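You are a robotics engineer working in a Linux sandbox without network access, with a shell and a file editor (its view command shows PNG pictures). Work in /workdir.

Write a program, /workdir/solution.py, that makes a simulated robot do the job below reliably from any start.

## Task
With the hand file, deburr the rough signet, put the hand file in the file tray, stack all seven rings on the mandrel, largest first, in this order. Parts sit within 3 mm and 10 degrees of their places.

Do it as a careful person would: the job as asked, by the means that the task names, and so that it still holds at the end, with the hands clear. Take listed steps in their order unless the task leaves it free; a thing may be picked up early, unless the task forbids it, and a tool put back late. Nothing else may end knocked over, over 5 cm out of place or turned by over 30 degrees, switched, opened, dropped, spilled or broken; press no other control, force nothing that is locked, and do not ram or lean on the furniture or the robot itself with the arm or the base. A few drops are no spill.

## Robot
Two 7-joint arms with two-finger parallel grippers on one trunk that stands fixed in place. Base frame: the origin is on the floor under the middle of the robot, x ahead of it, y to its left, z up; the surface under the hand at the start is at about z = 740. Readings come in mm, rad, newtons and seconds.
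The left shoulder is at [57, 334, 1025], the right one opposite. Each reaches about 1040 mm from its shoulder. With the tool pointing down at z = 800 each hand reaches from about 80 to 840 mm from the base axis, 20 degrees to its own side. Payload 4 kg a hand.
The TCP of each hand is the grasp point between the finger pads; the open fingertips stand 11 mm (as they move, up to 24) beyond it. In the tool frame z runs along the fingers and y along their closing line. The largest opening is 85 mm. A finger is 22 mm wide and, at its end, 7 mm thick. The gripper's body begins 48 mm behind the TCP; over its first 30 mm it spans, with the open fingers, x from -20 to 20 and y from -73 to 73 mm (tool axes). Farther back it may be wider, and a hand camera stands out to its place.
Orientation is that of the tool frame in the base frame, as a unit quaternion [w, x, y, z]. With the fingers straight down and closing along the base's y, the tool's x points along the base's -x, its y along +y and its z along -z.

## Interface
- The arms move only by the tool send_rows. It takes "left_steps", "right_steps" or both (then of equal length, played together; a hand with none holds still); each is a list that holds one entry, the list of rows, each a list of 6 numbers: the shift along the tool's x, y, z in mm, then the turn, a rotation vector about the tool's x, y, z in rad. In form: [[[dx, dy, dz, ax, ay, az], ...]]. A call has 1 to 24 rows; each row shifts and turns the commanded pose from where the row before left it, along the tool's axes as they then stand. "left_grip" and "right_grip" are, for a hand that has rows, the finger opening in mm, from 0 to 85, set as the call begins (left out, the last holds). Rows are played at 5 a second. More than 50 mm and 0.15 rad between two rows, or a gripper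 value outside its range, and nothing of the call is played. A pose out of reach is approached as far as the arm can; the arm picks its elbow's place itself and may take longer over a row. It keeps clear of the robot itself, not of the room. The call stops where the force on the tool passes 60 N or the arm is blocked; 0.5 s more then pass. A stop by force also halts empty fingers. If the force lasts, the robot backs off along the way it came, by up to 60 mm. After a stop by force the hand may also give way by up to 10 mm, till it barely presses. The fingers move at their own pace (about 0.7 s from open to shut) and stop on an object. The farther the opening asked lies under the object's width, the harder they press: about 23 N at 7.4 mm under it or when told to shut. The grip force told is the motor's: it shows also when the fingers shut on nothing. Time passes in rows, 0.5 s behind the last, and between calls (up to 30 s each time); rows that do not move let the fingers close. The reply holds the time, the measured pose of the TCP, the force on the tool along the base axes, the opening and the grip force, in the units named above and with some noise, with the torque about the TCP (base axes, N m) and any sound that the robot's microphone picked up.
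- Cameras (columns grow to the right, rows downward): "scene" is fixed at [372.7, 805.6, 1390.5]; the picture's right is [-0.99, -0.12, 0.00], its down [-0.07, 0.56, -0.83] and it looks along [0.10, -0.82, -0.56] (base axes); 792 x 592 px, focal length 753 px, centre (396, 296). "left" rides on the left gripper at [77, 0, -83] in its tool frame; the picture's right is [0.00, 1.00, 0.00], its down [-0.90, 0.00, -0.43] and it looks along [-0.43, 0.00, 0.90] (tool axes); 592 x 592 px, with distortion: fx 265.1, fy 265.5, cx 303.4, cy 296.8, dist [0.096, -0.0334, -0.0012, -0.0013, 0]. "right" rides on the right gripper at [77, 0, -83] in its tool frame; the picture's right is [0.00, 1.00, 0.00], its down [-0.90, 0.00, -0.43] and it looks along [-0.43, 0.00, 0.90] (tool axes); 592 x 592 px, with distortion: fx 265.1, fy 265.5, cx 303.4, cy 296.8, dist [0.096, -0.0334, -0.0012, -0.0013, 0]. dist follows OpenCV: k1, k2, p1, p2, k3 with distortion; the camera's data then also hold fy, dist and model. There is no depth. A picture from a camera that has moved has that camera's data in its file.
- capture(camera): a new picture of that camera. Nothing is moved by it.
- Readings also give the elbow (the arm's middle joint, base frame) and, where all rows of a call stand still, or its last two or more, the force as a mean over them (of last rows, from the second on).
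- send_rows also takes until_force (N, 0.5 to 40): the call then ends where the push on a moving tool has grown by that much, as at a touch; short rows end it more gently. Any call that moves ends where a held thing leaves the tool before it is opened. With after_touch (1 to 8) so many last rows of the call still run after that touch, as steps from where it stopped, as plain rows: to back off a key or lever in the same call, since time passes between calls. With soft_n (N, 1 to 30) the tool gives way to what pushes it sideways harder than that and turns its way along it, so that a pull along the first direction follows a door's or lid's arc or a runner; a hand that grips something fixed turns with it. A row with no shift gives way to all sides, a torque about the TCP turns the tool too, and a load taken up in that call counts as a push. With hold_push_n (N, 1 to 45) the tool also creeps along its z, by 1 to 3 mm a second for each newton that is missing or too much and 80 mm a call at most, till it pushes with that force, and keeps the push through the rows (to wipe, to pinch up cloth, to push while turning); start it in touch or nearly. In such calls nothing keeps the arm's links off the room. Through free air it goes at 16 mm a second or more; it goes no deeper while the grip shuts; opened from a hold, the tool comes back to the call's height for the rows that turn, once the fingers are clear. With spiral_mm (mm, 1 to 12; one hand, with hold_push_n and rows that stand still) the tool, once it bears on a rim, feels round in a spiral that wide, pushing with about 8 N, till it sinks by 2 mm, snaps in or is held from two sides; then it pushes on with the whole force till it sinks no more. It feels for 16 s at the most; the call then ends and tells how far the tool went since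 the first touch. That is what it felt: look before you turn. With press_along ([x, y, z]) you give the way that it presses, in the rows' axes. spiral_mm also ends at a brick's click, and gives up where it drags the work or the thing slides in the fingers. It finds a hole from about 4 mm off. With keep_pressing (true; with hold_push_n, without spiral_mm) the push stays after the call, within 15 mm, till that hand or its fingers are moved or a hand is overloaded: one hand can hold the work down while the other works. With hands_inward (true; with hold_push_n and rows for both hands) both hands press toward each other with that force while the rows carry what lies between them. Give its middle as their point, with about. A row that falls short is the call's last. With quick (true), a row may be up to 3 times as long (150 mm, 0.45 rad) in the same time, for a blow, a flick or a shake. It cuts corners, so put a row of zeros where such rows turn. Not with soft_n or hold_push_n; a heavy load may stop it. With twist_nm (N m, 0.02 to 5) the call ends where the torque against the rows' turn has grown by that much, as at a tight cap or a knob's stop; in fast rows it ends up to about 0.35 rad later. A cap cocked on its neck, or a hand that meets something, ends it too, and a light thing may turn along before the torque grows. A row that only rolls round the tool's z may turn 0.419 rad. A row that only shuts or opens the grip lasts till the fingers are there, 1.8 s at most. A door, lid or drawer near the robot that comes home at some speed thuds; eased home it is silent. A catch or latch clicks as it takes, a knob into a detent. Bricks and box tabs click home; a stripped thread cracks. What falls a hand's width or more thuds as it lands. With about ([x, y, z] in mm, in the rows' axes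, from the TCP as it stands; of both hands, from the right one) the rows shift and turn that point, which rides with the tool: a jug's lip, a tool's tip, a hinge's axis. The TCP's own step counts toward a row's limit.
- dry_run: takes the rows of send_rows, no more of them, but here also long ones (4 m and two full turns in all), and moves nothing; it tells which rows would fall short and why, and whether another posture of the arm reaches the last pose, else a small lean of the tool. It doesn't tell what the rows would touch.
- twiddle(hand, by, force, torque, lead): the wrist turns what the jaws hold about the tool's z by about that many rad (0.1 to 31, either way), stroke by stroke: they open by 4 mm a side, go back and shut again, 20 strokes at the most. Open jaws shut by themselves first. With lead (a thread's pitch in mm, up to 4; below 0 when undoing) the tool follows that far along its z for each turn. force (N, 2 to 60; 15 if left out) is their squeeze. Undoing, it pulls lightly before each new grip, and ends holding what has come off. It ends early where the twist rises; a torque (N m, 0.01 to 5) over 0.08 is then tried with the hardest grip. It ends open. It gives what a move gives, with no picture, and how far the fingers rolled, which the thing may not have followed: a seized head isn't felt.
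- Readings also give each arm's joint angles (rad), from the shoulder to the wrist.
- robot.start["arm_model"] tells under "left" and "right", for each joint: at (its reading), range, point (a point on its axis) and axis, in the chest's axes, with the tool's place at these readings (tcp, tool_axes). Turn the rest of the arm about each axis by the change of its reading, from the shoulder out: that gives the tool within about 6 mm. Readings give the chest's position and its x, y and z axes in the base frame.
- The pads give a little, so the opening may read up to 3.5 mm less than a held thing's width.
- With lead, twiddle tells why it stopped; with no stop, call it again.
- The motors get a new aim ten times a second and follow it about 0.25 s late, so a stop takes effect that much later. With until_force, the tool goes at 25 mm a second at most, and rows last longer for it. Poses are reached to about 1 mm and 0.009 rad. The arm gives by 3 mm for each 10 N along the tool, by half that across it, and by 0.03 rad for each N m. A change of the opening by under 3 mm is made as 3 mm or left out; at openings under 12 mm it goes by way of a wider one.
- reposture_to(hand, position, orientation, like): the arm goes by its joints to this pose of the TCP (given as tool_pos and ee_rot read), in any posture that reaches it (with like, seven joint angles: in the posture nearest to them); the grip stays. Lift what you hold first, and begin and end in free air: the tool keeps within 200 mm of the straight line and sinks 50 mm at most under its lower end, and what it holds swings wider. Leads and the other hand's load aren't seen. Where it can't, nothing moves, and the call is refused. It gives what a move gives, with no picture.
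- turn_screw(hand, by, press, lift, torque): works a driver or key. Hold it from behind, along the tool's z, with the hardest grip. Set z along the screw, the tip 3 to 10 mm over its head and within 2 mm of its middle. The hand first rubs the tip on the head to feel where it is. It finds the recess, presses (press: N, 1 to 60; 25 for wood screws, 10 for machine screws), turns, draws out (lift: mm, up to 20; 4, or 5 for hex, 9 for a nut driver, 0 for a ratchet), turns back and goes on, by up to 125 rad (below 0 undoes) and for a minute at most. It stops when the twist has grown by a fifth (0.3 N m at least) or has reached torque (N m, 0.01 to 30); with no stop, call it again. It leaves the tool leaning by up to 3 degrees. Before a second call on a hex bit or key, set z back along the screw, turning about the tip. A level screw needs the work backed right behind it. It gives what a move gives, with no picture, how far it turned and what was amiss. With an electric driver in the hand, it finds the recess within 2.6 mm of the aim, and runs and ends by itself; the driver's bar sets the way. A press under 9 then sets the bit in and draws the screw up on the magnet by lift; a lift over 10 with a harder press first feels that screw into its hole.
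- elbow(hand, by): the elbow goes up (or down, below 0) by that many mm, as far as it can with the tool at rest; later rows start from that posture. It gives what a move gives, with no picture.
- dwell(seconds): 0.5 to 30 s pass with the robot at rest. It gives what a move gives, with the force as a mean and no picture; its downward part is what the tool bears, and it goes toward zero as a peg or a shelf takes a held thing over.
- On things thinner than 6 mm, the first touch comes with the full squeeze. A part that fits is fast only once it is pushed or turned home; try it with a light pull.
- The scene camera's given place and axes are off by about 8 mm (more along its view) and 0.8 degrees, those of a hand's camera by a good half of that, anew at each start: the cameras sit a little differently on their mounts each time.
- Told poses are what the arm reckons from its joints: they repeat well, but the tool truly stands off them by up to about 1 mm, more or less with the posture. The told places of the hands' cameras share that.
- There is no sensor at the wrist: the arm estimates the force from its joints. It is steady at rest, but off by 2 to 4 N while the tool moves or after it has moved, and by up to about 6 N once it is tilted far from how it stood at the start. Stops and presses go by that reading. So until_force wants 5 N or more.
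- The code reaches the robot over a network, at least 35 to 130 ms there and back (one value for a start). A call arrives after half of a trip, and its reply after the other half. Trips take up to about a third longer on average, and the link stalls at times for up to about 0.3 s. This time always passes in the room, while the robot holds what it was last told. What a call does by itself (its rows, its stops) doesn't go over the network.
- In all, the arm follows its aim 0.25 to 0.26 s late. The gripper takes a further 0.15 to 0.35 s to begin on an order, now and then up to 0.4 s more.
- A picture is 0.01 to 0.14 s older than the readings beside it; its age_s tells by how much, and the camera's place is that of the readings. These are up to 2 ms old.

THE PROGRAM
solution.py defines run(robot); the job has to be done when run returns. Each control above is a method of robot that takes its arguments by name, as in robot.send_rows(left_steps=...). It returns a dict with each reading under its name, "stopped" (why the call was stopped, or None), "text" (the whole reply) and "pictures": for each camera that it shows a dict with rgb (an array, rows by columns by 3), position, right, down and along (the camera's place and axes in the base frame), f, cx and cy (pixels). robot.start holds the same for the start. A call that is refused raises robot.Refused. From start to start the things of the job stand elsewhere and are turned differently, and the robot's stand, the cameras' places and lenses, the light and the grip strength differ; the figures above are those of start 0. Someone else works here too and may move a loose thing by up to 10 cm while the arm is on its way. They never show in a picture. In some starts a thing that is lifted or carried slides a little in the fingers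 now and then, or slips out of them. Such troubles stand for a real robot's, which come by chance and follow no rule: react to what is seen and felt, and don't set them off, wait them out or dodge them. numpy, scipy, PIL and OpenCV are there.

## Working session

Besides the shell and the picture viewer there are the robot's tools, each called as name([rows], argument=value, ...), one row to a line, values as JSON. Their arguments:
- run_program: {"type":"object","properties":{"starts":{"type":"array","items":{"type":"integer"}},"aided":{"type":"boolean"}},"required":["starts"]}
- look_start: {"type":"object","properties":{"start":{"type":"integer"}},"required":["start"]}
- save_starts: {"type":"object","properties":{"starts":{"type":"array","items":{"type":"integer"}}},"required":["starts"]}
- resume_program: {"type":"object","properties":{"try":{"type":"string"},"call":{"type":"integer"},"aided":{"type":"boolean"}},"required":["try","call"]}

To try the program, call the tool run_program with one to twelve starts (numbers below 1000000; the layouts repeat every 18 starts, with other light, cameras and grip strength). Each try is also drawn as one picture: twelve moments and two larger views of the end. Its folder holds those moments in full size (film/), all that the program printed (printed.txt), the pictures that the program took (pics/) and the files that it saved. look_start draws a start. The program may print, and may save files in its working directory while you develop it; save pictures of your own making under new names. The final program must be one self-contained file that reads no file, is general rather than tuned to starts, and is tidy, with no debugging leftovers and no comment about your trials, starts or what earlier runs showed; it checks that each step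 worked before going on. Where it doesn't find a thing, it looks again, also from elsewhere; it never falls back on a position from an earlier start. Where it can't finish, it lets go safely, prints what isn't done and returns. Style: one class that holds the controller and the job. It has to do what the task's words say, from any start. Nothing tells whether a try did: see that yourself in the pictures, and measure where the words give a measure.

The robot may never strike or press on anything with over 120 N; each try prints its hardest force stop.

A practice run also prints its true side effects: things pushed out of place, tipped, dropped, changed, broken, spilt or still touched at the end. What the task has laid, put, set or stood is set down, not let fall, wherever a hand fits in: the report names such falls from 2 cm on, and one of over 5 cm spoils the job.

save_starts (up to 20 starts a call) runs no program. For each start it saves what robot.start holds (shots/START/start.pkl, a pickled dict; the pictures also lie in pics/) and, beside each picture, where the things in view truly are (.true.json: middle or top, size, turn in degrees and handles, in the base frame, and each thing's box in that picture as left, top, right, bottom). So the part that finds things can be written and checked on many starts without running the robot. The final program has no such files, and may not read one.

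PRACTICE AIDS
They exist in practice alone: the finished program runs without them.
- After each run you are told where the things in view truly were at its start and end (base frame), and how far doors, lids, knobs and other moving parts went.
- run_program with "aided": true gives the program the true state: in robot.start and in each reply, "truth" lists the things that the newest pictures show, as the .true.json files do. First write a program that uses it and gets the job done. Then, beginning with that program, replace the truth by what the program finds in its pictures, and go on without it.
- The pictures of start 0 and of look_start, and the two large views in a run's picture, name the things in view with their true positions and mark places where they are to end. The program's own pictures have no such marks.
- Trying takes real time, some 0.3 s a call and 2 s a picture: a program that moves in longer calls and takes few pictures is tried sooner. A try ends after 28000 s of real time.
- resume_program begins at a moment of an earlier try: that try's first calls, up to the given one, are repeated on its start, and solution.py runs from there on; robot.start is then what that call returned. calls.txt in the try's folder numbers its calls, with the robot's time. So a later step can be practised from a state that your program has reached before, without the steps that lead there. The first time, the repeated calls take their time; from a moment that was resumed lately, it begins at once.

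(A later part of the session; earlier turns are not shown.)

```bash
cd /workdir && sed -n 1,460p dev/p3_ctl.py
```

```text
class Jeweller:
    """The two-armed controller and the job."""

    CLEAR_HEIGHT = 925.0
    RING_LEAN, HOLD_LEAN = 33.0, 55.0
    GRIPS = ((0.0, 11.0), (12.0, 3.5), (22.0, 3.5), (RING_LEAN, 3.5), (0.0, 4.5), (0.0, 17.5), (12.0, 11.0))
    PLAY, PATIENCE = 9.0, 24
    FILE_PRESSURE, STROKE, FILE_CLEAR = 4.5, (20.0, 50.0), 122.0
    BOUT, MOST_STROKES = 18, 90
    PARK = np.array([380.0, 450.0, 1080.0, -120.0, 0.0])
    PARK_POSTURE = (-0.8, 0.2, -0.6, 1.65, 0.1, 1.4, 2.3)
    SURVEY = ((370, 240, 1020, -180, 0), (560, 240, 1020, -180, 0), (560, 40, 1000, -180, 0),
              (370, 40, 1000, -180, 0), (450, 150, 1100, -90, 0), (450, -20, 1040, -90, 33),
              (600, 130, 1040, -90, 33), (690, 200, 1020, 0, 0), (690, 0, 1020, 0, 0))

    def __init__(self, robot):
        self.robot = robot
        self.reading = robot.start
        self.mount = {hand: np.zeros(6) for hand in SIDE}
        self.wood = {hand: np.zeros(3) for hand in SIDE}
        self.offset = {hand: np.zeros(3) for hand in SIDE}
        self.first_views = self.mandrel = self.block = self.tray = self.file = self.card = None
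        self.rings, self.others = {}, []
        self.load = {hand: None for hand in SIDE}
        self.skews = {hand: [] for hand in SIDE}
        self.burr_shows, self.strokes, self.strokes_wanted = True, 0, 2 * self.BOUT
        self.mapped = self.laid = self.stowed = False
        self.stacked = self.retries = 0
        self.chance = np.random.default_rng(1)

    # ------------------------------------------------------------ moving

    def frame(self, hand):
        w, x, y, z = self.reading[hand + "_ee_rot"]
        return self.reading[hand + "_tool_pos"] + self.offset[hand], Rotation.from_quat([x, y, z, w]).as_matrix()

    def pose(self, hand):
        place, axes = self.frame(hand)
        heading = np.degrees(np.arctan2(axes[0, 1], -axes[1, 1]))
        return np.r_[place, wrapped(heading, -40.0 * SIDE[hand]), np.degrees(np.arctan2(axes[2, 0], -axes[2, 2]))]

    def width(self, hand):
        return self.reading[hand + "_grip_width"]

    def force(self, hand):
        return np.array(self.reading[hand + "_contact_force"], float)

    def rows(self, hand, poses, step=45.0, turn=8.0, start=None):
        """Rows that lead through these poses, from where the hand is or else from a given start."""
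        (place, axes), last, rows = self.frame(hand), self.pose(hand), []
        if start is not None:
            place, axes, last = start[:3], tool_axes(*start[3:]), start
        for pose in poses:
            change = pose - last
            count = int(max(np.linalg.norm(change[:3]) / step, np.linalg.norm(change[3:]) / turn) + 0.999) or 1
            for k in range(1, count + 1):
                now = last + change * k / count
                new_axes = tool_axes(*now[3:])
                row = np.r_[axes.T @ (now[:3] - place), Rotation.from_matrix(axes.T @ new_axes).as_rotvec()]
                rows.append(row.tolist())
                place, axes = now[:3], new_axes
            last = pose
        return rows

    def send(self, hand, rows, grip=None, **options):
        """Plays rows; returns why they were stopped, or None."""
        if grip is not None:
            options[hand + "_grip"] = float(grip)
        for first in range(0, len(rows), 24):
            self.reading = self.robot.send_rows(**{hand + "_steps": [rows[first:first + 24]]}, **options)
            if self.reading["stopped"]:
                break
        return self.reading["stopped"]

    def missed(self, hand, pose, by=3.0):
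        error = self.pose(hand) - pose
        return np.linalg.norm(error[:3]) > by or np.abs(wrapped(error[3:])).max() > by

    def move(self, hand, *poses, grip=None):
        """Straight moves through free air."""
        for path in (poses, poses[-1:]):
            stop = self.send(hand, self.rows(hand, path) + [STILL], grip)
            if stop:
                raise Setback(f"the {hand} hand was stopped: {stop}")
            if not self.missed(hand, poses[-1]):
                return
        raise Setback(f"the {hand} hand fell short of its aim")

    def feel(self, hand, pose, step, force=6.0):
        """A slow straight move that ends at a touch; returns whether there was one."""
        stop = self.send(hand, self.rows(hand, [pose], step), until_force=force)
        if stop and "left the tool" in stop:
            raise Setback(f"the {hand} hand lost what it held")
        return bool(stop)

    def grip(self, hand, opening):
        self.send(hand, [STILL], opening)
        return self.width(hand)

    def rise(self, hand, z=CLEAR_HEIGHT):
        pose = self.pose(hand)
        if pose[2] < z - 5:
            self.move(hand, np.r_[pose[:2], z, pose[3:]])

    def travel(self, hand, pose, grip=None):
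        """Goes up, across over everything, and down to a pose."""
        self.rise(hand)
        start, above = self.pose(hand), np.r_[pose[:2], max(pose[2], self.CLEAR_HEIGHT), pose[3:]]
        stops = [above]
        if self.card is not None and min(self.card_gap(self.places(hand, start + (above - start) * t))
                                         for t in np.linspace(0.1, 0.9, 9)) < 30:
            near = min(start[0], above[0], self.mandrel.middle[0] - 100)
            stops = [np.r_[near, start[1:]], np.r_[near, above[1:]], above]
        for stop in stops:
            self.move(hand, stop, grip=grip)
        if pose[2] < above[2]:
            self.move(hand, pose)

    def carry(self, hand, pose):
        """Takes a load to a pose, just high enough to clear what lies on the way."""
        start = self.pose(hand)
        count = int(max(np.linalg.norm(pose[:2] - start[:2]) / 30, np.abs(pose[3:] - start[3:]).max() / 7)) + 2
        path, heights = np.linspace(start, pose, count), []
        for stop in path:
            places = self.places(hand, stop)
            tops = [thing.top + 18 - places[footprint_distance(thing, places[:, :2]) < 22, 2].min(initial=np.inf)
                    for thing in self.obstacles()]
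            heights.append(stop[2] + max(*tops, TABLE + 32 - places[:, 2].min()))
        path[:, 2] = maximum_filter1d(heights, 3)
        if min(self.card_gap(self.places(hand, stop)) for stop in path[1:-1].tolist() or [pose]) < 15:
            return self.travel(hand, pose)
        stops = [np.r_[start[:2], max(start[2], path[0, 2]), start[3:]]]
        for last, stop in zip(path, path[1:]):
            if stop[2] > last[2] + 25:
                stops.append(np.r_[last[:2], stop[2], last[3:]])
            stops.append(stop)
        self.move(hand, *stops, pose)

    def park(self, hand):
        pose = self.PARK * [1, SIDE[hand], 1, SIDE[hand], 1]
        if self.missed(hand, pose, 10.0):
            self.travel(hand, pose)

    def straighten(self, hand):
        """Parks a hand with its arm in the posture that has room for all of the job's turns."""
        self.park(hand)
        if np.abs(np.array(self.reading[hand + "_joint angles"]) - self.PARK_POSTURE).max() > 1.2:
            self.reading = self.robot.reposture_to(hand=hand, position=self.reading[hand + "_tool_pos"],
                                                   orientation=self.reading[hand + "_ee_rot"],
                                                   like=list(self.PARK_POSTURE))

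    # ------------------------------------------------------------ seeing

    def look(self, hand):
        view = make_view(self.robot.capture(camera=hand)["pictures"][hand], self.offset[hand])
        remount(view, self.mount[hand])
        view.wood = self.wood[hand]
        return view

    def tour(self, hand):
        """Pictures of the whole table from one hand."""
        self.park(OTHER[hand])
        views, side = [], SIDE[hand]
        for x, y, z, heading, lean in self.SURVEY:
            self.travel(hand, pose_with(CAMERA, np.array([x, side * y, z]), side * heading, lean), grip=85)
            views.append(self.look(hand))
        return views

    def survey(self):
        """Looks at the table with both hands and finds everything anew."""
        for hand in SIDE:
            self.free_hand(hand)
            self.straighten(hand)
        views = {hand: self.tour(hand) for hand in SIDE}
        if self.mandrel is None:
            self.learn_cameras(views)
        self.map_table(views["left"] + views["right"])
        self.mapped, self.stowed = True, False

    def learn_cameras(self, views):
        """Finds each camera's mounting error and colour cast, and brings the arms to agree on the mandrel."""
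        points, middles = grid(AREA_MIDDLE, AREA_HALF, 1.0), {}
        for hand, own in views.items():
            self.mount[hand], agreeing = calibrate(own)
            if agreeing < 150:
                raise Setback(f"the {hand} camera's pictures do not agree with each other")
            self.wood[hand] = self.wood[hand] + np.nanmedian(mosaic(own, at_height(grid([560, 40], 130, 4), TABLE)),
                                                             axis=(0, 1))
            for view in own:
                view.wood = self.wood[hand]
            mandrel = find_mandrel(own, mosaic(own, at_height(points, BASE_TOP)), points)
            if mandrel is None:
                raise Setback("the mandrel was not found")
            middles[hand] = mandrel.middle
            dbg('cal', hand, self.mount[hand], agreeing, mandrel.middle, self.wood[hand])
        if np.linalg.norm(middles["left"] - middles["right"]) > 8:
            raise Setback("the hands' cameras disagree about the mandrel")
        self.mandrel = solid((middles["left"] + middles["right"]) / 2, BASE_TOP, radius=BASE_RADIUS)
        for hand, own in views.items():
            self.offset[hand] = np.append(self.mandrel.middle - middles[hand], 0.0)
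            for view in own:
                view.told_place = view.told_place + self.offset[hand]
                remount(view, self.mount[hand])

    def map_table(self, views):
        points = grid(AREA_MIDDLE, AREA_HALF, 1.0)
        colour = mosaic(views, at_height(points, BASE_TOP))
        self.block = self.block or find_block(views, self.mandrel)
        if self.block is None:
            raise Setback("the bench block was not found")
        self.card = find_card(colour, points, self.mandrel)
        self.tray = find_tray(views, colour, points)
        self.file = find_file(views, colour, points, self.floor_at)
        self.others = find_others(colour, points, [t for t in (self.mandrel, self.tray, self.file) if t], self.card)
        self.map_rings(views)
        dbg('map', self.block.middle - self.mandrel.middle, self.card, self.tray and np.r_[self.tray.middle, self.tray.yaw], self.file and np.r_[self.file.middle, self.file.yaw], [o.middle for o in self.others])

    def map_rings(self, views):
        """Finds the rings that are not yet stacked, one of each size."""
        points, sizes = grid(AREA_MIDDLE, AREA_HALF, 0.7), range(self.stacked, len(RIM_RADII))
        fits = [fit_rims(views, place, floor, sizes, 2.0)
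                for place, floor in ring_candidates(views, points, self.floor_at(points), 0.7)
                if footprint_distance(self.mandrel, place) > -15]
        scores = np.array([[ring.score for ring in row] for row in fits]).reshape(len(fits), len(sizes))
        chosen = [fits[i][j] for i, j in zip(*linear_sum_assignment(np.maximum(scores, 0.0) ** 2, maximize=True))]
        self.rings = {ring.size: ring for ring in chosen if ring.score > 0.45}
        missing = [size for size in sizes if size not in self.rings]
        if missing and self.first_views:
            known = [solid(self.mandrel.middle, FIRST_SEAT, radius=COLLAR_RADIUS), self.file, *self.rings.values()]
            tipped = find_tipped_ring(list(zip(views, self.first_views)), missing[0], filter(None, known), self.floor_at)
            self.rings.update({tipped.size: tipped} if tipped else {})
        self.first_views = self.first_views or views
        dbg('rings', *[f'{k}:{r.score:.2f}@{r.middle[0]:.0f},{r.middle[1]:.0f}' for k, r in sorted(self.rings.items())])

    def floor_at(self, points):
        floor = np.full(points.shape[:-1], TABLE)
        for thing, top in ((self.mandrel, BASE_TOP), (self.block, BLOCK_TOP), (self.tray, TRAY_FLOOR)):
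            if thing:
                floor = np.where(footprint_distance(thing, points) <= 0, top, floor)
        return floor

    # ------------------------------------------------------------ planning

    def obstacles(self):
        shaft = [solid(self.mandrel.middle, top, radius=radius)
                 for top, radius in ((FIRST_SEAT, COLLAR_RADIUS), (FIRST_SEAT + 45, 14.0), (MANDREL_TIP, 11.5))]
        things = [self.mandrel, *shaft, self.block, self.file, *self.rings.values(), *self.others]
        if self.tray:
            for across, sign in itertools.product(np.eye(2), (-1, 1)):
                middle = self.tray.middle + turned(sign * across * (TRAY_HALF - 3), self.tray.yaw)
                things.append(solid(middle, TRAY_TOP, np.where(across, 3.0, TRAY_HALF), self.tray.yaw))
        return [thing for thing in things if thing]

    def places(self, hand, pose):
        """Points of a hand and of what it holds, were it at this pose."""
        places = hand_places(pose, self.width(hand))
        if self.load[hand] is not None:
            places = np.vstack([places, pose[:3] + self.load[hand].outline @ tool_axes(*pose[3:]).T])
        return places

    def card_gap(self, places):
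        x, y, z = places.T
        ahead = self.card[0] + self.card[1] * y + CARD_SLANT * (np.minimum(z, CARD_TOP) - TABLE) - x
        return np.hypot(np.maximum(ahead, 0.0) / np.hypot(1.0, CARD_SLANT), np.maximum(z - CARD_TOP, 0.0)).min()

    def clearance(self, places, ignore=()):
        """The least distance from these points to anything on the table."""
        gaps = [np.hypot(np.maximum(footprint_distance(thing, places[:, :2]), 0.0),
                         np.maximum(places[:, 2] - thing.top, 0.0)).min()
                for thing in self.obstacles() if not any(thing is other for other in ignore)]
        return min(gaps + [max(self.card_gap(places) - 8.0, 0.0)])

    def crowding(self, places, thing, floor=TABLE):
        """How badly these points are hemmed in by all but this thing and its floor; infinite where they touch."""
        gap = self.clearance(places, [thing, {BLOCK_TOP: self.block, BASE_TOP: self.mandrel}.get(floor)])
        return (4.0 / gap) ** 2 if gap > 1.5 else np.inf

    @staticmethod
    def strain(hand, *poses):
        """How awkward the worst of these poses is for an arm; infinite where one is out of reach."""
        worst = 0.0
        for pose in poses:
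            wrist = pose[:3] + tool_axes(*pose[3:]) @ WRIST - SHOULDER * [1, SIDE[hand], 1]
            distance = np.linalg.norm(wrist)
            roll = SIDE[hand] * (pose[3] - np.degrees(np.arctan2(wrist[1], wrist[0])))
            if not 290 < distance < 715 or abs(roll) > 155 or wrist[0] < 170:
                return np.inf
            worst = max(worst, ((distance - 500) / 190) ** 4 + ((roll + 60) / 100) ** 2)
        return worst

    def effort(self, hand, pose):
        """The strain of coming down to a pose from the height at which the hands travel."""
        return self.strain(hand, pose, np.r_[pose[:2], self.CLEAR_HEIGHT, pose[3:]])

    @staticmethod
    def own_heading(hand, heading):
        return wrapped(heading, -40.0 * SIDE[hand])

    def cheapest(self, plans):
        """The plan with the least cost, which is its first entry; where setbacks repeat, chance has a say."""
        spread = max(self.retries - 1, 0)
        plan = min(plans, key=lambda plan: plan[0] + spread * self.chance.random(), default=None)
        return plan[1:] if plan and np.isfinite(plan[0]) else None

    def ring_grasps(self, ring, grips):
        """Ways to take a ring, as (cost, hand, pose). A grip is a lean and how far the fingers reach behind the ring."""
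        headings = ring.yaw + np.arange(0.0, 360.0, 180.0 if ring.tilt else 90.0 if ring.size == SIGNET else 10.0)
        for heading, (lean, behind) in itertools.product(headings, grips):
            if ring.tilt and lean > 20:
                continue
            pose = grasp_pose(ring.middle, ring.floor, heading, lean, behind)
            crowding = self.crowding(hand_places(pose, ring_width(ring.size) + self.PLAY), ring, ring.floor)
            for hand in SIDE:
                pose = np.r_[pose[:3], self.own_heading(hand, heading), lean]
                cost = crowding + self.effort(hand, pose) + 3.0 * ((lean, behind) in self.GRIPS[4:])
                if np.isfinite(cost):
                    yield cost, hand, pose

    def free_spots(self, block=True):
        """Places on the table or the block with room for a ring, the roomiest first."""
        spots = [self.block.middle] * block + [*grid(self.block.middle + [30, 30], [60, 180], 20.0).reshape(-1, 2)]
        rooms = []
        for index, spot in enumerate(spots):
            floor = BLOCK_TOP if index < block else TABLE
            room = self.clearance(np.append(spot, floor)[None], [self.block] * (index < block))
            if room > 32 and self.floor_at(spot) == floor:
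                rooms.append((min(room, 60.0) - 20.0 * (spot[1] < self.block.middle[1]), spot, floor))
        return [(spot, floor) for _, spot, floor in sorted(rooms, key=lambda entry: -entry[0])]

    # ------------------------------------------------------------ taking and setting down

    def close_on(self, hand, pose, least, most):
        """Goes down the last bit to a grasp, shuts the fingers and checks what they hold by its width."""
        self.move(hand, shifted(pose, z=18.0))
        if self.feel(hand, pose, 3.0):
            if self.pose(hand)[2] > pose[2] + 2.5:
                raise Setback("the fingers met something on their way down")
            self.move(hand, shifted(self.pose(hand), z=1.0))
        got = self.grip(hand, 0)
        dbg(' grip', got, got - most + 1.5, self.reading[hand + '_grip_force'], self.pose(hand) - pose)
        if not least < got < most:
            raise Setback(f"the fingers shut at {got:.1f} mm instead of {least:.1f} to {most:.1f} mm")

    def check_hold(self, hand):
        if abs(self.width(hand) - self.load[hand].width) > 2.5:
            raise Setback(f"the {hand} hand's load no longer sits in the fingers as it did")

    def let_go(self, hand):
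        self.grip(hand, self.load[hand].width + self.PLAY)
        self.load[hand] = None

    def set_down(self, hand, pose):
        """Carries the load to over a pose, lowers it until it rests, lets go and lifts the hand clear."""
        self.carry(hand, shifted(pose, z=16.0))
        touch = self.feel(hand, shifted(pose, z=5.0), 3.0) or self.feel(hand, shifted(pose, z=-9.0), 1.2)
        dbg(' set', touch, self.pose(hand) - pose, self.force(hand), self.width(hand))
        if not touch:
            raise Setback(f"what the {hand} hand holds found no rest")
        self.let_go(hand)
        self.move(hand, shifted(self.pose(hand), z=40.0))

    # ------------------------------------------------------------ rings

    def pick_ring(self, ring, hand, pose):
        """Looks at a ring from close by and takes it; returns it as seen there."""
        width = ring_width(ring.size)
        if self.load[OTHER[hand]] is None:
            self.park(OTHER[hand])
        self.travel(hand, shifted(pose, z=40.0), grip=width + self.PLAY)
        view = self.look(hand)
        fits = fit_rims([view], ring.middle, ring.floor, range(self.stacked, len(RIM_RADII)), 5.0)
        seen = fits[ring.size - self.stacked]
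        dbg(' seen', np.array([f.score for f in fits]), seen.middle - ring.middle, seen.yaw - ring.yaw, self.reading[hand + '_joint angles'])
        keep('pick', view=view, ring=ring, seen=seen, pose=self.pose(hand))
        turn = wrapped(seen.yaw - ring.yaw)
        if seen.score < max(0.35, max(fit.score for fit in fits) - 0.1) or abs(turn) > 15:
            raise Setback("a ring is no longer as it was seen")
        self.close_on(hand, carried_along(pose, ring, seen.middle, ring.floor, pose[3] + turn), width - 2.5, width + 1.5)
        self.note_ring(hand, seen)
        del self.rings[ring.size]
        return seen

    def note_ring(self, hand, ring):
        """Notes how a ring that has just been taken sits in the fingers, which have centred it between them."""
        pose = self.pose(hand)
        point = in_tool(pose, np.append(ring.middle, ring.floor)) * [1, 0, 1]
        ring.middle = (pose[:3] + tool_axes(*pose[3:]) @ point)[:2]
        self.load[hand] = SimpleNamespace(size=ring.size, width=self.width(hand), origin=pose, point=point,
                                          outline=point[None], turn=ring.yaw - pose[3], lean=pose[4])

    def move_ring(self, ring, spots, yaw=None):
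        """Moves a ring to the first of these spots that can be done, if possible turning it to a yaw."""
        grasps = sorted(self.ring_grasps(ring, self.GRIPS), key=lambda grasp: grasp[0])[:60]
        if not grasps:
            return self.free_up(ring)
        if ring.tilt:
            return self.right_ring(ring, *self.cheapest(grasps))
        for middle, floor in spots[:12]:
            plans = []
            for (cost, hand, pose), turn in itertools.product(grasps, (0, -60, 60, -120, 120)):
                heading = self.own_heading(hand, pose[3] + turn + (0.0 if yaw is None else yaw - ring.yaw))
                there = carried_along(pose, ring, middle, floor, heading)
                cost += self.effort(hand, there) + (100.0 if turn and yaw is not None else 0.0)
                if np.isfinite(cost):
                    cost += self.crowding(hand_places(there, ring_width(ring.size) + self.PLAY), ring, floor)
                plans.append((cost, hand, pose, heading))
            plan = self.cheapest(plans)
            if plan:
                hand, pose, heading = plan
                dbg('move', ring.size, hand, pose, 'to', middle, heading)
                self.pick_ring(ring, hand, pose)
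                load = self.load[hand]
                self.set_down(hand, pose_with(load.point, np.append(middle, floor), heading, load.lean))
                self.rings[ring.size] = ring_at(ring.size, middle, floor, wrapped(heading + load.turn) * (ring.size == SIGNET))
                return
        raise Setback("there is no room to move a ring to")

    def right_ring(self, ring, hand, pose):
        """Takes a ring that stands on edge or leans on something, and lays it flat where it has room."""
        dbg('right', ring.size, hand, pose)
        self.park(OTHER[hand])
        self.travel(hand, shifted(pose, z=40.0), grip=ring_width(ring.size) + self.PLAY)
        self.close_on(hand, pose, RING_HEIGHT - 3.5, ring_width(ring.size) + self.PLAY - 2.0)
        self.note_ring(hand, self.rings.pop(ring.size))
        self.lay_aside(hand, self.HOLD_LEAN)

    def lay_aside(self, hand, lean):
        """Lays the ring that a hand holds on a free spot, where it has to be found anew."""
        for middle, floor in self.free_spots(block=False):
            poses = [grasp_pose(middle, floor, self.own_heading(hand, heading), lean) for heading in range(0, 360, 30)]
            plan = self.cheapest((self.effort(hand, pose) + self.crowding(hand_places(pose, 45.0), None), pose)
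                                 for pose in poses)
            if plan:
                self.mapped = False
                return self.set_down(hand, plan[0])
        raise Setback("there is no room to lay a ring aside")

    def free_up(self, thing):
        """Makes room round a thing that no hand can take: moves a ring away from it, or else nudges it."""
        gaps = {size: footprint_distance(thing, ring.middle) - ring.radius for size, ring in self.rings.items()}
        for ring in (self.rings[size] for size in sorted(gaps, key=gaps.get) if gaps[size] < 18):
            if any(self.ring_grasps(ring, self.GRIPS)):
                return self.move_ring(ring, self.free_spots(block=False))
        self.nudge(thing)

    def nudge(self, thing):
        """Pushes a thing a little way toward more room, with shut fingers."""
        spots = {tuple(thing.middle + share * thing.half[0] * toward(thing.yaw)) for share in (-0.9, -0.4, 0.85)}
        floor, plans = thing.floor + getattr(thing, "tilt", 0.0) / 90 * thing.radius, []
        for spot, way in itertools.product(np.array(list(spots)), map(toward, range(0, 360, 20))):
            room = min(self.clearance(np.append(spot + reach * way, thing.floor + 1)[None], [thing]) for reach in (12, 25))
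            back = thing.half[1] + thing.radius + 15
            for heading, lean, hand in itertools.product(range(0, 360, 30), (0.0, 25.0, 50.0), SIDE):
                poses = [grasp_pose(spot + reach * way, floor, self.own_heading(hand, heading), lean, 11 - lean / 7)
                         for reach in (-back, -back / 2, 0.0, 30 - back)]
                cost = self.effort(hand, poses[0]) + 200 / max(room - thing.radius + 4, 1.0)
                for pose, ignored in zip(poses, (None, thing, thing, thing)):
                    if np.isfinite(cost):
                        cost += self.crowding(hand_places(pose, 0.0), ignored, thing.floor)
```

```bash
cd /workdir && sed -n 460,900p dev/p3_ctl.py
```

```text
                        cost += self.crowding(hand_places(pose, 0.0), ignored, thing.floor)
                plans.append((cost, hand, poses[0], poses[-1]))
        plan = self.cheapest(plans)
        if plan is None:
            raise Setback("a thing lies where no hand can get at it")
        hand, start, end = plan
        dbg('nudge', hand, start, end)
        self.mapped = False
        self.park(OTHER[hand])
        self.travel(hand, shifted(start, z=22.0), grip=0)
        if not self.feel(hand, start, 3.0):
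            self.feel(hand, end, 5.0, 8.0)
        self.move(hand, shifted(self.pose(hand), 0.1 * (start - end)[:2], 2.0), shifted(self.pose(hand), z=40.0))

    def seat_pose(self, size, heading):
        return grasp_pose(self.mandrel.middle, seat_height(size), heading, self.RING_LEAN)

    def stacking_plan(self, ring):
        plans = []
        for cost, hand, pose in self.ring_grasps(ring, [(self.RING_LEAN, 3.5)]):
            if ring.size == SIGNET:
                headings = [self.own_heading(hand, pose[3] + SIGNET_SEAT_YAW - ring.yaw)]
            else:
                headings = SIDE[hand] * np.arange(-120.0, 1.0, 15.0)
            for heading in headings:
                seat = self.seat_pose(ring.size, heading)
                if self.card_gap(hand_places(seat, 40.0)) > 15:
                    plans.append((cost + self.effort(hand, seat), hand, pose, heading))
        return self.cheapest(plans)

    def stack_ring(self):
        """Puts the next ring on its seat, first moving it to where it can be taken for that."""
        size = self.stacked
        if size not in self.rings:
            return self.feel_for_ring(size)
        ring = self.rings[size]
        plan = self.stacking_plan(ring)
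        if plan is None:
            spots = [(ring.middle, ring.floor)] * (ring.floor == BLOCK_TOP) + self.free_spots()
            return self.move_ring(ring, spots, SIGNET_SEAT_YAW if size == SIGNET else None)
        hand, pose, heading = plan
        dbg('stack', size, hand, pose, heading)
        self.pick_ring(ring, hand, pose)
        self.thread(hand, heading)

    def thread(self, hand, heading):
        """Brings the held ring over the mandrel, checks the aim and seats it."""
        load = self.load[hand]
        hover = pose_with(load.point, np.append(self.mandrel.middle, MANDREL_TIP + 10), heading, load.lean)
        self.carry(hand, hover)
        self.check_hold(hand)
        view, base = self.look(hand), solid(self.mandrel.middle, BASE_TOP)
        share = fit_edges([view], base, circle_outline(BASE_RADIUS), darkness)
        if share > 0.3 and np.linalg.norm(base.middle - self.mandrel.middle) < 3:
            hover = shifted(hover, base.middle - self.mandrel.middle)
        place, axes = self.frame(hand)
        centre = place + axes @ load.point
        middle, score = fit_held_ring(view, load.size, centre[:2], centre[2] + RING_HEIGHT, heading + load.turn)
        keep('hand', view=view, centre=centre, size=load.size, heading=heading, mandrel=self.mandrel, pose=self.pose(hand))
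        dbg(' inhand', self.width(hand), score, turned(middle - centre[:2], -heading), 'base', share, base.middle - self.mandrel.middle, self.reading[hand + '_joint angles'])
        if score > 0.3:
            ahead, aside = turned(middle - centre[:2], -heading)
            self.skews[hand].append(aside)
            hover = shifted(hover, -turned([ahead, np.median(self.skews[hand])], heading))
        self.move(hand, shifted(hover, z=-5.0))
        self.seat(hand, hover[2] - MANDREL_TIP - 10 + seat_height(load.size))

    def seat(self, hand, z):
        """Slides the held ring down the shaft until the hand is at this height, and lets go. At a touch on
        the way the hand gives way sideways, and goes on from there."""
        for _ in range(6):
            pose = self.pose(hand)
            touch = pose[2] > z + 6 and self.feel(hand, np.r_[pose[:2], z + 5, pose[3:]], 4.0, 8.0)
            touch = touch or self.feel(hand, np.r_[pose[:2], z - 6, pose[3:]], 1.2, 7.0)
            above = self.pose(hand)[2] - z
            dbg(' seat', touch, above, (self.pose(hand) - pose)[:2], self.force(hand), self.width(hand))
            if above < 2.5:
                break
        if not touch or above > 8 or self.width(hand) < self.load[hand].width - 2.5:
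            raise Setback("a ring did not come to rest on its seat")
        self.let_go(hand)
        self.move(hand, np.r_[pose[:2], MANDREL_TIP + 50, pose[3:]])
        if above < 2.5:
            self.stacked += 1

    def feel_for_ring(self, size):
        """Feels down the mandrel for a ring that is not on the table: seats it, or takes it off if it hangs high."""
        hand, pose = self.cheapest([(self.effort(hand, pose), hand, pose) for hand in SIDE
                                    for pose in [self.seat_pose(size, -90.0 if size == SIGNET else -70.0 * SIDE[hand])]])
        width, felt = ring_width(size), 0
        self.park(OTHER[hand])
        self.travel(hand, np.r_[pose[:2], MANDREL_TIP + 50, pose[3:]])
        for lift in np.arange(0.0, MANDREL_TIP + 4 - seat_height(size), 6.0)[::-1]:
            self.grip(hand, width + 1.5 * self.PLAY)
            self.feel(hand, shifted(pose, z=lift), 4.0)
            felt = felt + 1 if self.grip(hand, 0) > width - 1.5 else 0
            dbg(' felt', lift, self.width(hand), width)
            if felt > (lift > 0):
                self.note_ring(hand, ring_at(size, self.mandrel.middle, seat_height(size) + lift))
                self.load[hand].origin = None
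                if lift > 12:
                    self.rise(hand)
                    return self.lay_aside(hand, self.RING_LEAN)
                self.move(hand, shifted(self.pose(hand), z=4.0))
                return self.seat(hand, pose[2])
        raise Setback(f"ring {size + 1} was not found")

    # ------------------------------------------------------------ the file

    def file_grasps(self, file, hands):
        """Ways to take the file by its handle or by the root of its blade, as (cost, hand, pose, hold)."""
        for along, (back, lean) in itertools.product((-42.0, -33.0, -52.0, -65.0, -80.0, 3.0, 18.0),
                                                     ((0, 25.0), (0, 12.0), (0, 0.0), (180, 0.0), (180, 20.0))):
            width = 2 * (FILE_HALF[1] if along < 0 else BLADE_HALF_WIDTH)
            level, middle = grasp_pose(np.array([along, 0.0]), -FILE_HALF[1], back, lean, 9.0), np.zeros(3)
            hold = SimpleNamespace(along=along, back=back, lean=lean, width=width, point=in_tool(level, middle),
                                   outline=in_tool(level, file_places(middle, 0.0)))
            for hand in hands:
                pose = self.file_pose(hand, hold, file.centre, file.yaw, file.pitch)
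                cost = self.effort(hand, pose) + ((along + 42) / 15) ** 2
                if np.isfinite(cost):
                    cost += self.crowding(hand_places(pose, width + self.PLAY), self.file)
                if np.isfinite(cost):
                    yield cost, hand, pose, hold

    def file_pose(self, hand, hold, middle, yaw, pitch=0.0):
        """The pose that has the held file's middle at a place."""
        lean = hold.lean + (-pitch if hold.back else pitch)
        return pose_with(hold.point, middle, self.own_heading(hand, yaw + hold.back), lean)

    def pick_file(self, hand, pose, hold):
        """Looks at the file from close by and takes it."""
        self.park(OTHER[hand])
        self.travel(hand, shifted(pose, z=70.0), grip=85)
        view = self.look(hand)
        seen, share = fit_file([view], self.file)
        keep('file', view=view, file=self.file, seen=seen)
        dbg(' file', share, turned(seen.middle - self.file.middle, -seen.yaw), seen.yaw - self.file.yaw, self.reading[hand + '_joint angles'])
        along, aside = turned(seen.middle - self.file.middle, -seen.yaw)
        if share < 0.35 or np.hypot(along, aside) > 9:
            raise Setback("the file is no longer as it was seen")
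        middle = seen.centre - np.append(along * toward(seen.yaw), 0.0)
        hold.origin = pose = self.file_pose(hand, hold, middle, seen.yaw, seen.pitch)
        self.move(hand, shifted(pose, z=40.0), grip=hold.width + self.PLAY)
        self.close_on(hand, pose, hold.width - 2.5, hold.width + 1.5)
        self.load[hand], self.file, self.laid = hold, None, False

    def tray_poses(self, hand, hold):
        for yaw in (self.tray.yaw, self.tray.yaw + 180):
            pose = self.file_pose(hand, hold, np.append(self.tray.middle, TRAY_FLOOR + FILE_HALF[1]), yaw)
            yield self.effort(hand, pose) + self.crowding(hand_places(pose, hold.width + self.PLAY), self.file), pose

    def lay_file(self):
        """Lays the file in its tray, first taking it if no hand holds it."""
        self.laid = False
        hand = next((hand for hand in SIDE if self.load[hand] is not None), None)
        if hand is None:
            if self.file is None:
                raise Setback("the file was not found")
            plan = self.cheapest([(cost + min(entry[0] for entry in self.tray_poses(hand, hold)), hand, pose, hold)
                                  for cost, hand, pose, hold in self.file_grasps(self.file, SIDE)])
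            if plan is None:
                return self.free_up(self.file)
            hand = plan[0]
            self.pick_file(*plan)
        plan = self.cheapest(list(self.tray_poses(hand, self.load[hand])))
        if plan is None:
            raise Setback("there is no way to lay the file in its tray")
        dbg('stow', hand, plan[0])
        self.set_down(hand, plan[0])
        self.laid = True

    def look_into_tray(self):
        """Finds the tray and the file anew from straight above."""
        above = np.append(self.tray.middle, 1030.0)
        hand, pose = min(((hand, pose_with(CAMERA, above, self.own_heading(hand, self.tray.yaw + turn), 22.0))
                          for hand in SIDE for turn in (0, 180)),
                         key=lambda way: self.effort(*way) + np.linalg.norm(self.pose(way[0]) - way[1]) / 100)
        self.park(OTHER[hand])
        self.travel(hand, pose, grip=85)
        views, points = [self.look(hand)], grid(self.tray.middle, 200.0, 1.0)
        colour = mosaic(views, at_height(points, BASE_TOP))
        keep('stow', views=views, tray=self.tray)
        self.tray = find_tray(views, colour, points)
        self.file = find_file(views, colour, points, self.floor_at)
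        dbg(' stowed', self.file and self.tray and (turned(self.file.middle - self.tray.middle, -self.file.yaw), wrapped(self.file.yaw - self.tray.yaw)))

    def file_lies_in_tray(self, within):
        return bool(self.file and self.tray and np.linalg.norm(self.file.middle - self.tray.middle) < within
                    and abs(wrapped(2 * (self.file.yaw - self.tray.yaw))) < 8)

    def stow_file(self):
        """Lays the file in its tray unless it was laid there before, and checks from above that it lies in the middle."""
        if self.tray is None:
            raise Setback("the tray was not found")
        if not (self.laid and self.file_lies_in_tray(5.0)):
            self.lay_file()
        if self.laid:
            self.look_into_tray()
            self.laid = self.stowed = self.file_lies_in_tray(1.8)

    # ------------------------------------------------------------ deburring

    @staticmethod
    def file_on_burr(signet, contact):
        """Middle, yaw and pitch of the file with its butt on the table and this point of its blade on the burr."""
        burr = np.append(signet.middle - RIM_RADII[SIGNET] * toward(signet.yaw), signet.top + 1.0)
        pitch = np.degrees(np.arcsin((burr[2] - TABLE - FILE_HALF[1]) / (FILE_HALF[0] + contact)))
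        return burr - contact * tool_axes(signet.yaw, pitch)[:, 0], signet.yaw, pitch

    def holding_pose(self, signet):
        return grasp_pose(signet.middle, signet.floor, self.own_heading("left", signet.yaw + 180), self.HOLD_LEAN)

    def filing_pose(self, hold, signet, contact):
        return self.file_pose("right", hold, *self.file_on_burr(signet, contact))

    def filing_cost(self, signet, ignore):
        """How well the signet can be filed where it stands: room for both hands, and a free lane for the file."""
        holder = self.holding_pose(signet)
        lane = np.vstack([file_places(*self.file_on_burr(signet, contact)) for contact in self.STROKE])
        if signet.tilt or footprint_distance(solid(self.block.middle, 0, BLOCK_HALF - 13), signet.middle) > 0:
            return np.inf
        if self.clearance(lane, [*ignore, self.file]) < 1.5 or abs(wrapped(signet.yaw - 90)) > 45:
            return np.inf
        sides = np.vstack([lane + np.append(aside * toward(signet.yaw + 90), 0.0) for aside in (-9, 0, 9)])
        gaps = [self.clearance(places, [*ignore, self.file, self.block])
                for places in (sides, hand_places(holder, ring_width(SIGNET) + self.PLAY))]
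        if min(gaps) < 4:
            return np.inf
        return (12 / min(gaps)) ** 2 + self.effort("left", holder) + (wrapped(signet.yaw - 90) / 30) ** 2

    def filing_spot(self, ignore):
        spots = [ring_at(SIGNET, self.block.middle + [x, 22 - BLOCK_HALF[1]], BLOCK_TOP, yaw)
                 for x in (-18, -9, 0, 9, 18) for yaw in range(54, 127, 9)]
        return self.cheapest([(self.filing_cost(spot, ignore) + ((spot.middle[0] - self.block.middle[0]) / 30) ** 2, spot)
                              for spot in spots])

    def prepare_signet(self):
        """One move toward having the signet on the block with a free lane for the file."""
        signet = self.rings[SIGNET]
        plan = self.filing_spot([signet])
        if plan:
            return self.move_ring(signet, [(plan[0].middle, BLOCK_TOP)], plan[0].yaw)
        plan = self.filing_spot(list(self.rings.values()))
        if plan is None:
            raise Setback("there is no room for filing")
        lane = solid(plan[0].middle - 60 * toward(plan[0].yaw), TABLE, (100, 0), plan[0].yaw)
        ring = min((ring for ring in self.rings.values() if ring is not signet),
                   key=lambda ring: footprint_distance(lane, ring.middle))
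        self.move_ring(ring, self.free_spots(block=False))

    def filing_plan(self, signet, file):
        holder, plans = hand_places(self.holding_pose(signet), ring_width(SIGNET) + self.PLAY), []
        for cost, hand, pose, hold in self.file_grasps(file, ["right"]):
            if not -60 < hold.along < 0:
                continue
            poses = [self.filing_pose(hold, signet, contact) for contact in self.STROKE]
            places = np.vstack([hand_places(pose, hold.width + self.PLAY) for pose in poses])
            apart = np.linalg.norm(places[:, None] - holder, axis=-1).min()
            if apart > 35:
                cost += self.crowding(places, self.file) + max(self.effort(hand, pose) for pose in poses)
                plans.append((cost, hand, pose, hold))
        return self.cheapest(plans)

    def shift_file(self, signet):
        """Lays the file down nearby, where the right hand can take it for filing."""
        file, grasps = self.file, list(self.file_grasps(self.file, SIDE))
        spots = [lying_file(handle - HANDLE_MIDDLE * toward(yaw), TABLE, yaw)
                 for handle in grid(self.mandrel.middle + [-40, 30], [100, 200], 25.0).reshape(-1, 2)
                 for yaw in file.yaw + np.arange(0.0, 360.0, 30.0)]
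        spots.sort(key=lambda spot: np.linalg.norm(spot.middle - file.middle) + abs(wrapped(spot.yaw - file.yaw)))
        for spot in spots if grasps else []:
            if self.clearance(at_height(file_places(spot.centre, spot.yaw)[:, :2], TABLE)) < 18:
                continue
            plans = []
            for cost, hand, pose, hold in grasps:
                there = self.file_pose(hand, hold, spot.centre, spot.yaw)
                cost += self.effort(hand, there) + self.crowding(hand_places(there, hold.width + self.PLAY), file)
                plans.append((cost, hand, pose, hold, there))
            plan = self.cheapest(plans)
            if plan and self.filing_plan(signet, spot):
                hand, pose, hold, there = plan
                self.pick_file(hand, pose, hold)
                self.set_down(hand, there)
                self.file = spot
                return
        self.free_up(file)

    def deburr(self):
        if self.file is None:
            raise Setback("the file was not found")
        signet = self.rings.get(SIGNET)
        propped = self.file.pitch or self.file.floor > TRAY_FLOOR
        if signet is None or propped or footprint_distance(self.file, signet.middle) < signet.radius:
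            self.mapped = False
            return self.shift_file(ring_at(SIGNET, self.block.middle, BLOCK_TOP, 90.0))
        if not np.isfinite(self.filing_cost(signet, [signet])):
            return self.prepare_signet()
        plan = self.filing_plan(signet, self.file)
        if plan is None:
            return self.shift_file(signet)
        dbg('filing', plan[1], plan[2].along, plan[2].back, plan[2].lean)
        self.pick_file(*plan)
        self.carry("right", shifted(self.filing_pose(plan[2], signet, self.FILE_CLEAR), z=25.0))
        self.file_signet(self.pick_ring(signet, "left", self.holding_pose(signet)))

    def file_signet(self, signet):
        """Files the signet that the left hand holds on the block until its rim shows no burr, and one bout more."""
        while True:
            view = self.look("left")
            middle, score = fit_held_ring(view, SIGNET, signet.middle, signet.top, signet.yaw)
            keep('burr', view=view, signet=signet, bout=self.strokes)
            if score < 0.4:
                raise Setback("the signet no longer sits in the fingers as it did")
            dbg(' burr', self.strokes, score, middle - signet.middle)
            signet.middle = middle
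            dbg('  mark', burr_mark(view, signet))
            self.burr_shows = burr_mark(view, signet) > 0.2
            if self.burr_shows:
                self.strokes_wanted = min(self.strokes + 2 * self.BOUT, self.MOST_STROKES)
            if self.filed():
                break
            self.file_bout(signet)
        self.let_go("left")
        self.rings[SIGNET] = signet
        self.park("left")

    def filed(self):
        return self.strokes >= self.strokes_wanted

    def file_bout(self, signet):
        """Lays the file on the burr, strokes it to and fro under a light push, and takes it off again."""
        hold, (near, far) = self.load["right"], self.STROKE
        begin, middle, end, clear = (self.filing_pose(hold, signet, contact)
                                     for contact in (far, (near + far) / 2, near, self.FILE_CLEAR))
        self.move("right", shifted(clear, z=15.0))
        if any(self.feel("right", shifted(begin, z=z), 5.0, 9.0) for z in (15.0, 4.0)):
            raise Setback("the file met something on its way to the burr")
        share = (FILE_HALF[0] + hold.along) / (FILE_HALF[0] + (near + far) / 2)
        push = float(np.clip(self.force("right")[2] + self.FILE_PRESSURE / share, 1.0, 20.0))
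        dbg(' bout', push, self.force('right'))
        start = np.r_[self.pose("right")[:2], begin[2:]]
        self.press([STILL] * 5, push)
        dbg('  pressed', self.pose('right') - begin, self.force('right'))
        if abs(self.pose("right")[2] - begin[2]) > 5:
            raise Setback("the file does not lie on the burr")
        for to_go in reversed(range(min(self.BOUT, self.strokes_wanted - self.strokes))):
            self.press([STILL, *self.rows("right", [middle, end, middle, begin], start=start), STILL], push)
            self.strokes, start = self.strokes + 1, begin
            dbg('  stroked', self.pose('right') - begin, self.force('right'), self.width('right'), self.width('left'))
            if not to_go or hand_places(self.pose("right"), hold.width)[:, 2].min() < TABLE + 3:
                start = self.regrip_file(begin)
        self.move("right", shifted(self.pose("right"), z=15.0), shifted(clear, z=15.0))

    def press(self, rows, push):
        """Plays rows with the right hand bearing straight down."""
        stop = self.send("right", rows, hold_push_n=push, press_along=(self.frame("right")[1].T @ -UP).tolist())
        if stop:
            raise Setback(f"the filing was stopped: {stop}")
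        self.check_hold("left")

    def regrip_file(self, level):
        """Strokes work the handle up between the pads: this takes it anew, at the height of the given pose."""
        lift = self.rows("right", [shifted(self.pose("right"), z=5.5)]) + [STILL]
        self.send("right", lift)
        here = self.pose("right")
        dbg('  eased', here - level, self.force('right'))
        self.send("right", [STILL] * 4 + lift, self.load["right"].width + self.PLAY)
        dbg('  opened', self.pose('right') - level, self.force('right'))
        grasp = np.r_[here[:2], level[2:]]
        self.send("right", self.rows("right", [grasp]) + [STILL])
        self.grip("right", 0)
        dbg('  regrip', self.width("right"), self.pose('right') - level, self.force('right'))
        self.check_hold("right")
        return grasp

    # ------------------------------------------------------------ the job

    def free_hand(self, hand):
        """Puts what a hand holds back where it came from, and lifts the hand."""
        load, pose = self.load[hand], self.pose(hand)
        if load is not None and load.origin is not None and self.width(hand) > 5:
            try:
                if np.linalg.norm(pose[:3] - load.origin[:3]) > 6:
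                    self.set_down(hand, load.origin)
            except Setback:
                self.send(hand, self.rows(hand, [shifted(self.pose(hand), z=-150.0)], 4.0), until_force=6.0)
        self.load[hand] = None
        if self.width(hand) < 30:
            self.grip(hand, 34.0 if self.width(hand) < 5 else self.width(hand) + self.PLAY)
        self.rise(hand)

    def undone(self):
        return [text for text, done in (("the signet is not deburred", self.filed() and not self.burr_shows),
                                        ("the file is not in its tray", self.stowed),
                                        (f"{self.stacked} of 7 rings are stacked", self.stacked == 7)) if not done]

    def step(self):
        """Does the next piece of the job. After the last ring the file is checked once more."""
        if not self.mapped:
            self.survey()
        elif not self.filed():
            self.deburr()
        elif not self.stowed:
            self.stow_file()
        else:
            self.stack_ring()
            self.stowed = self.stacked < len(RIM_RADII)

    def run(self):
        progress, idle = None, 0
        while not (self.stacked == len(RIM_RADII) and self.stowed) and idle < self.PATIENCE:
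            if progress != (self.strokes, self.stacked):
                progress, idle, self.retries = (self.strokes, self.stacked), 0, 0
            idle += 1
            try:
                self.step()
            except (Setback, self.robot.Refused) as setback:
                print(f"Setback: {setback}.")
                self.mapped, self.retries = False, self.retries + 1
        for hand in SIDE:
            self.free_hand(hand)
            self.park(hand)
        if self.mandrel:
            self.travel("right", pose_with(CAMERA, np.append(self.mandrel.middle - 190 * toward(45), 1035.0), 45.0, 33.0), grip=85)
            keep('end', view=self.look('right'), mandrel=self.mandrel)
        print("Not done: " + "; ".join(self.undone()) + "." if self.undone() else "The job is done.")
```

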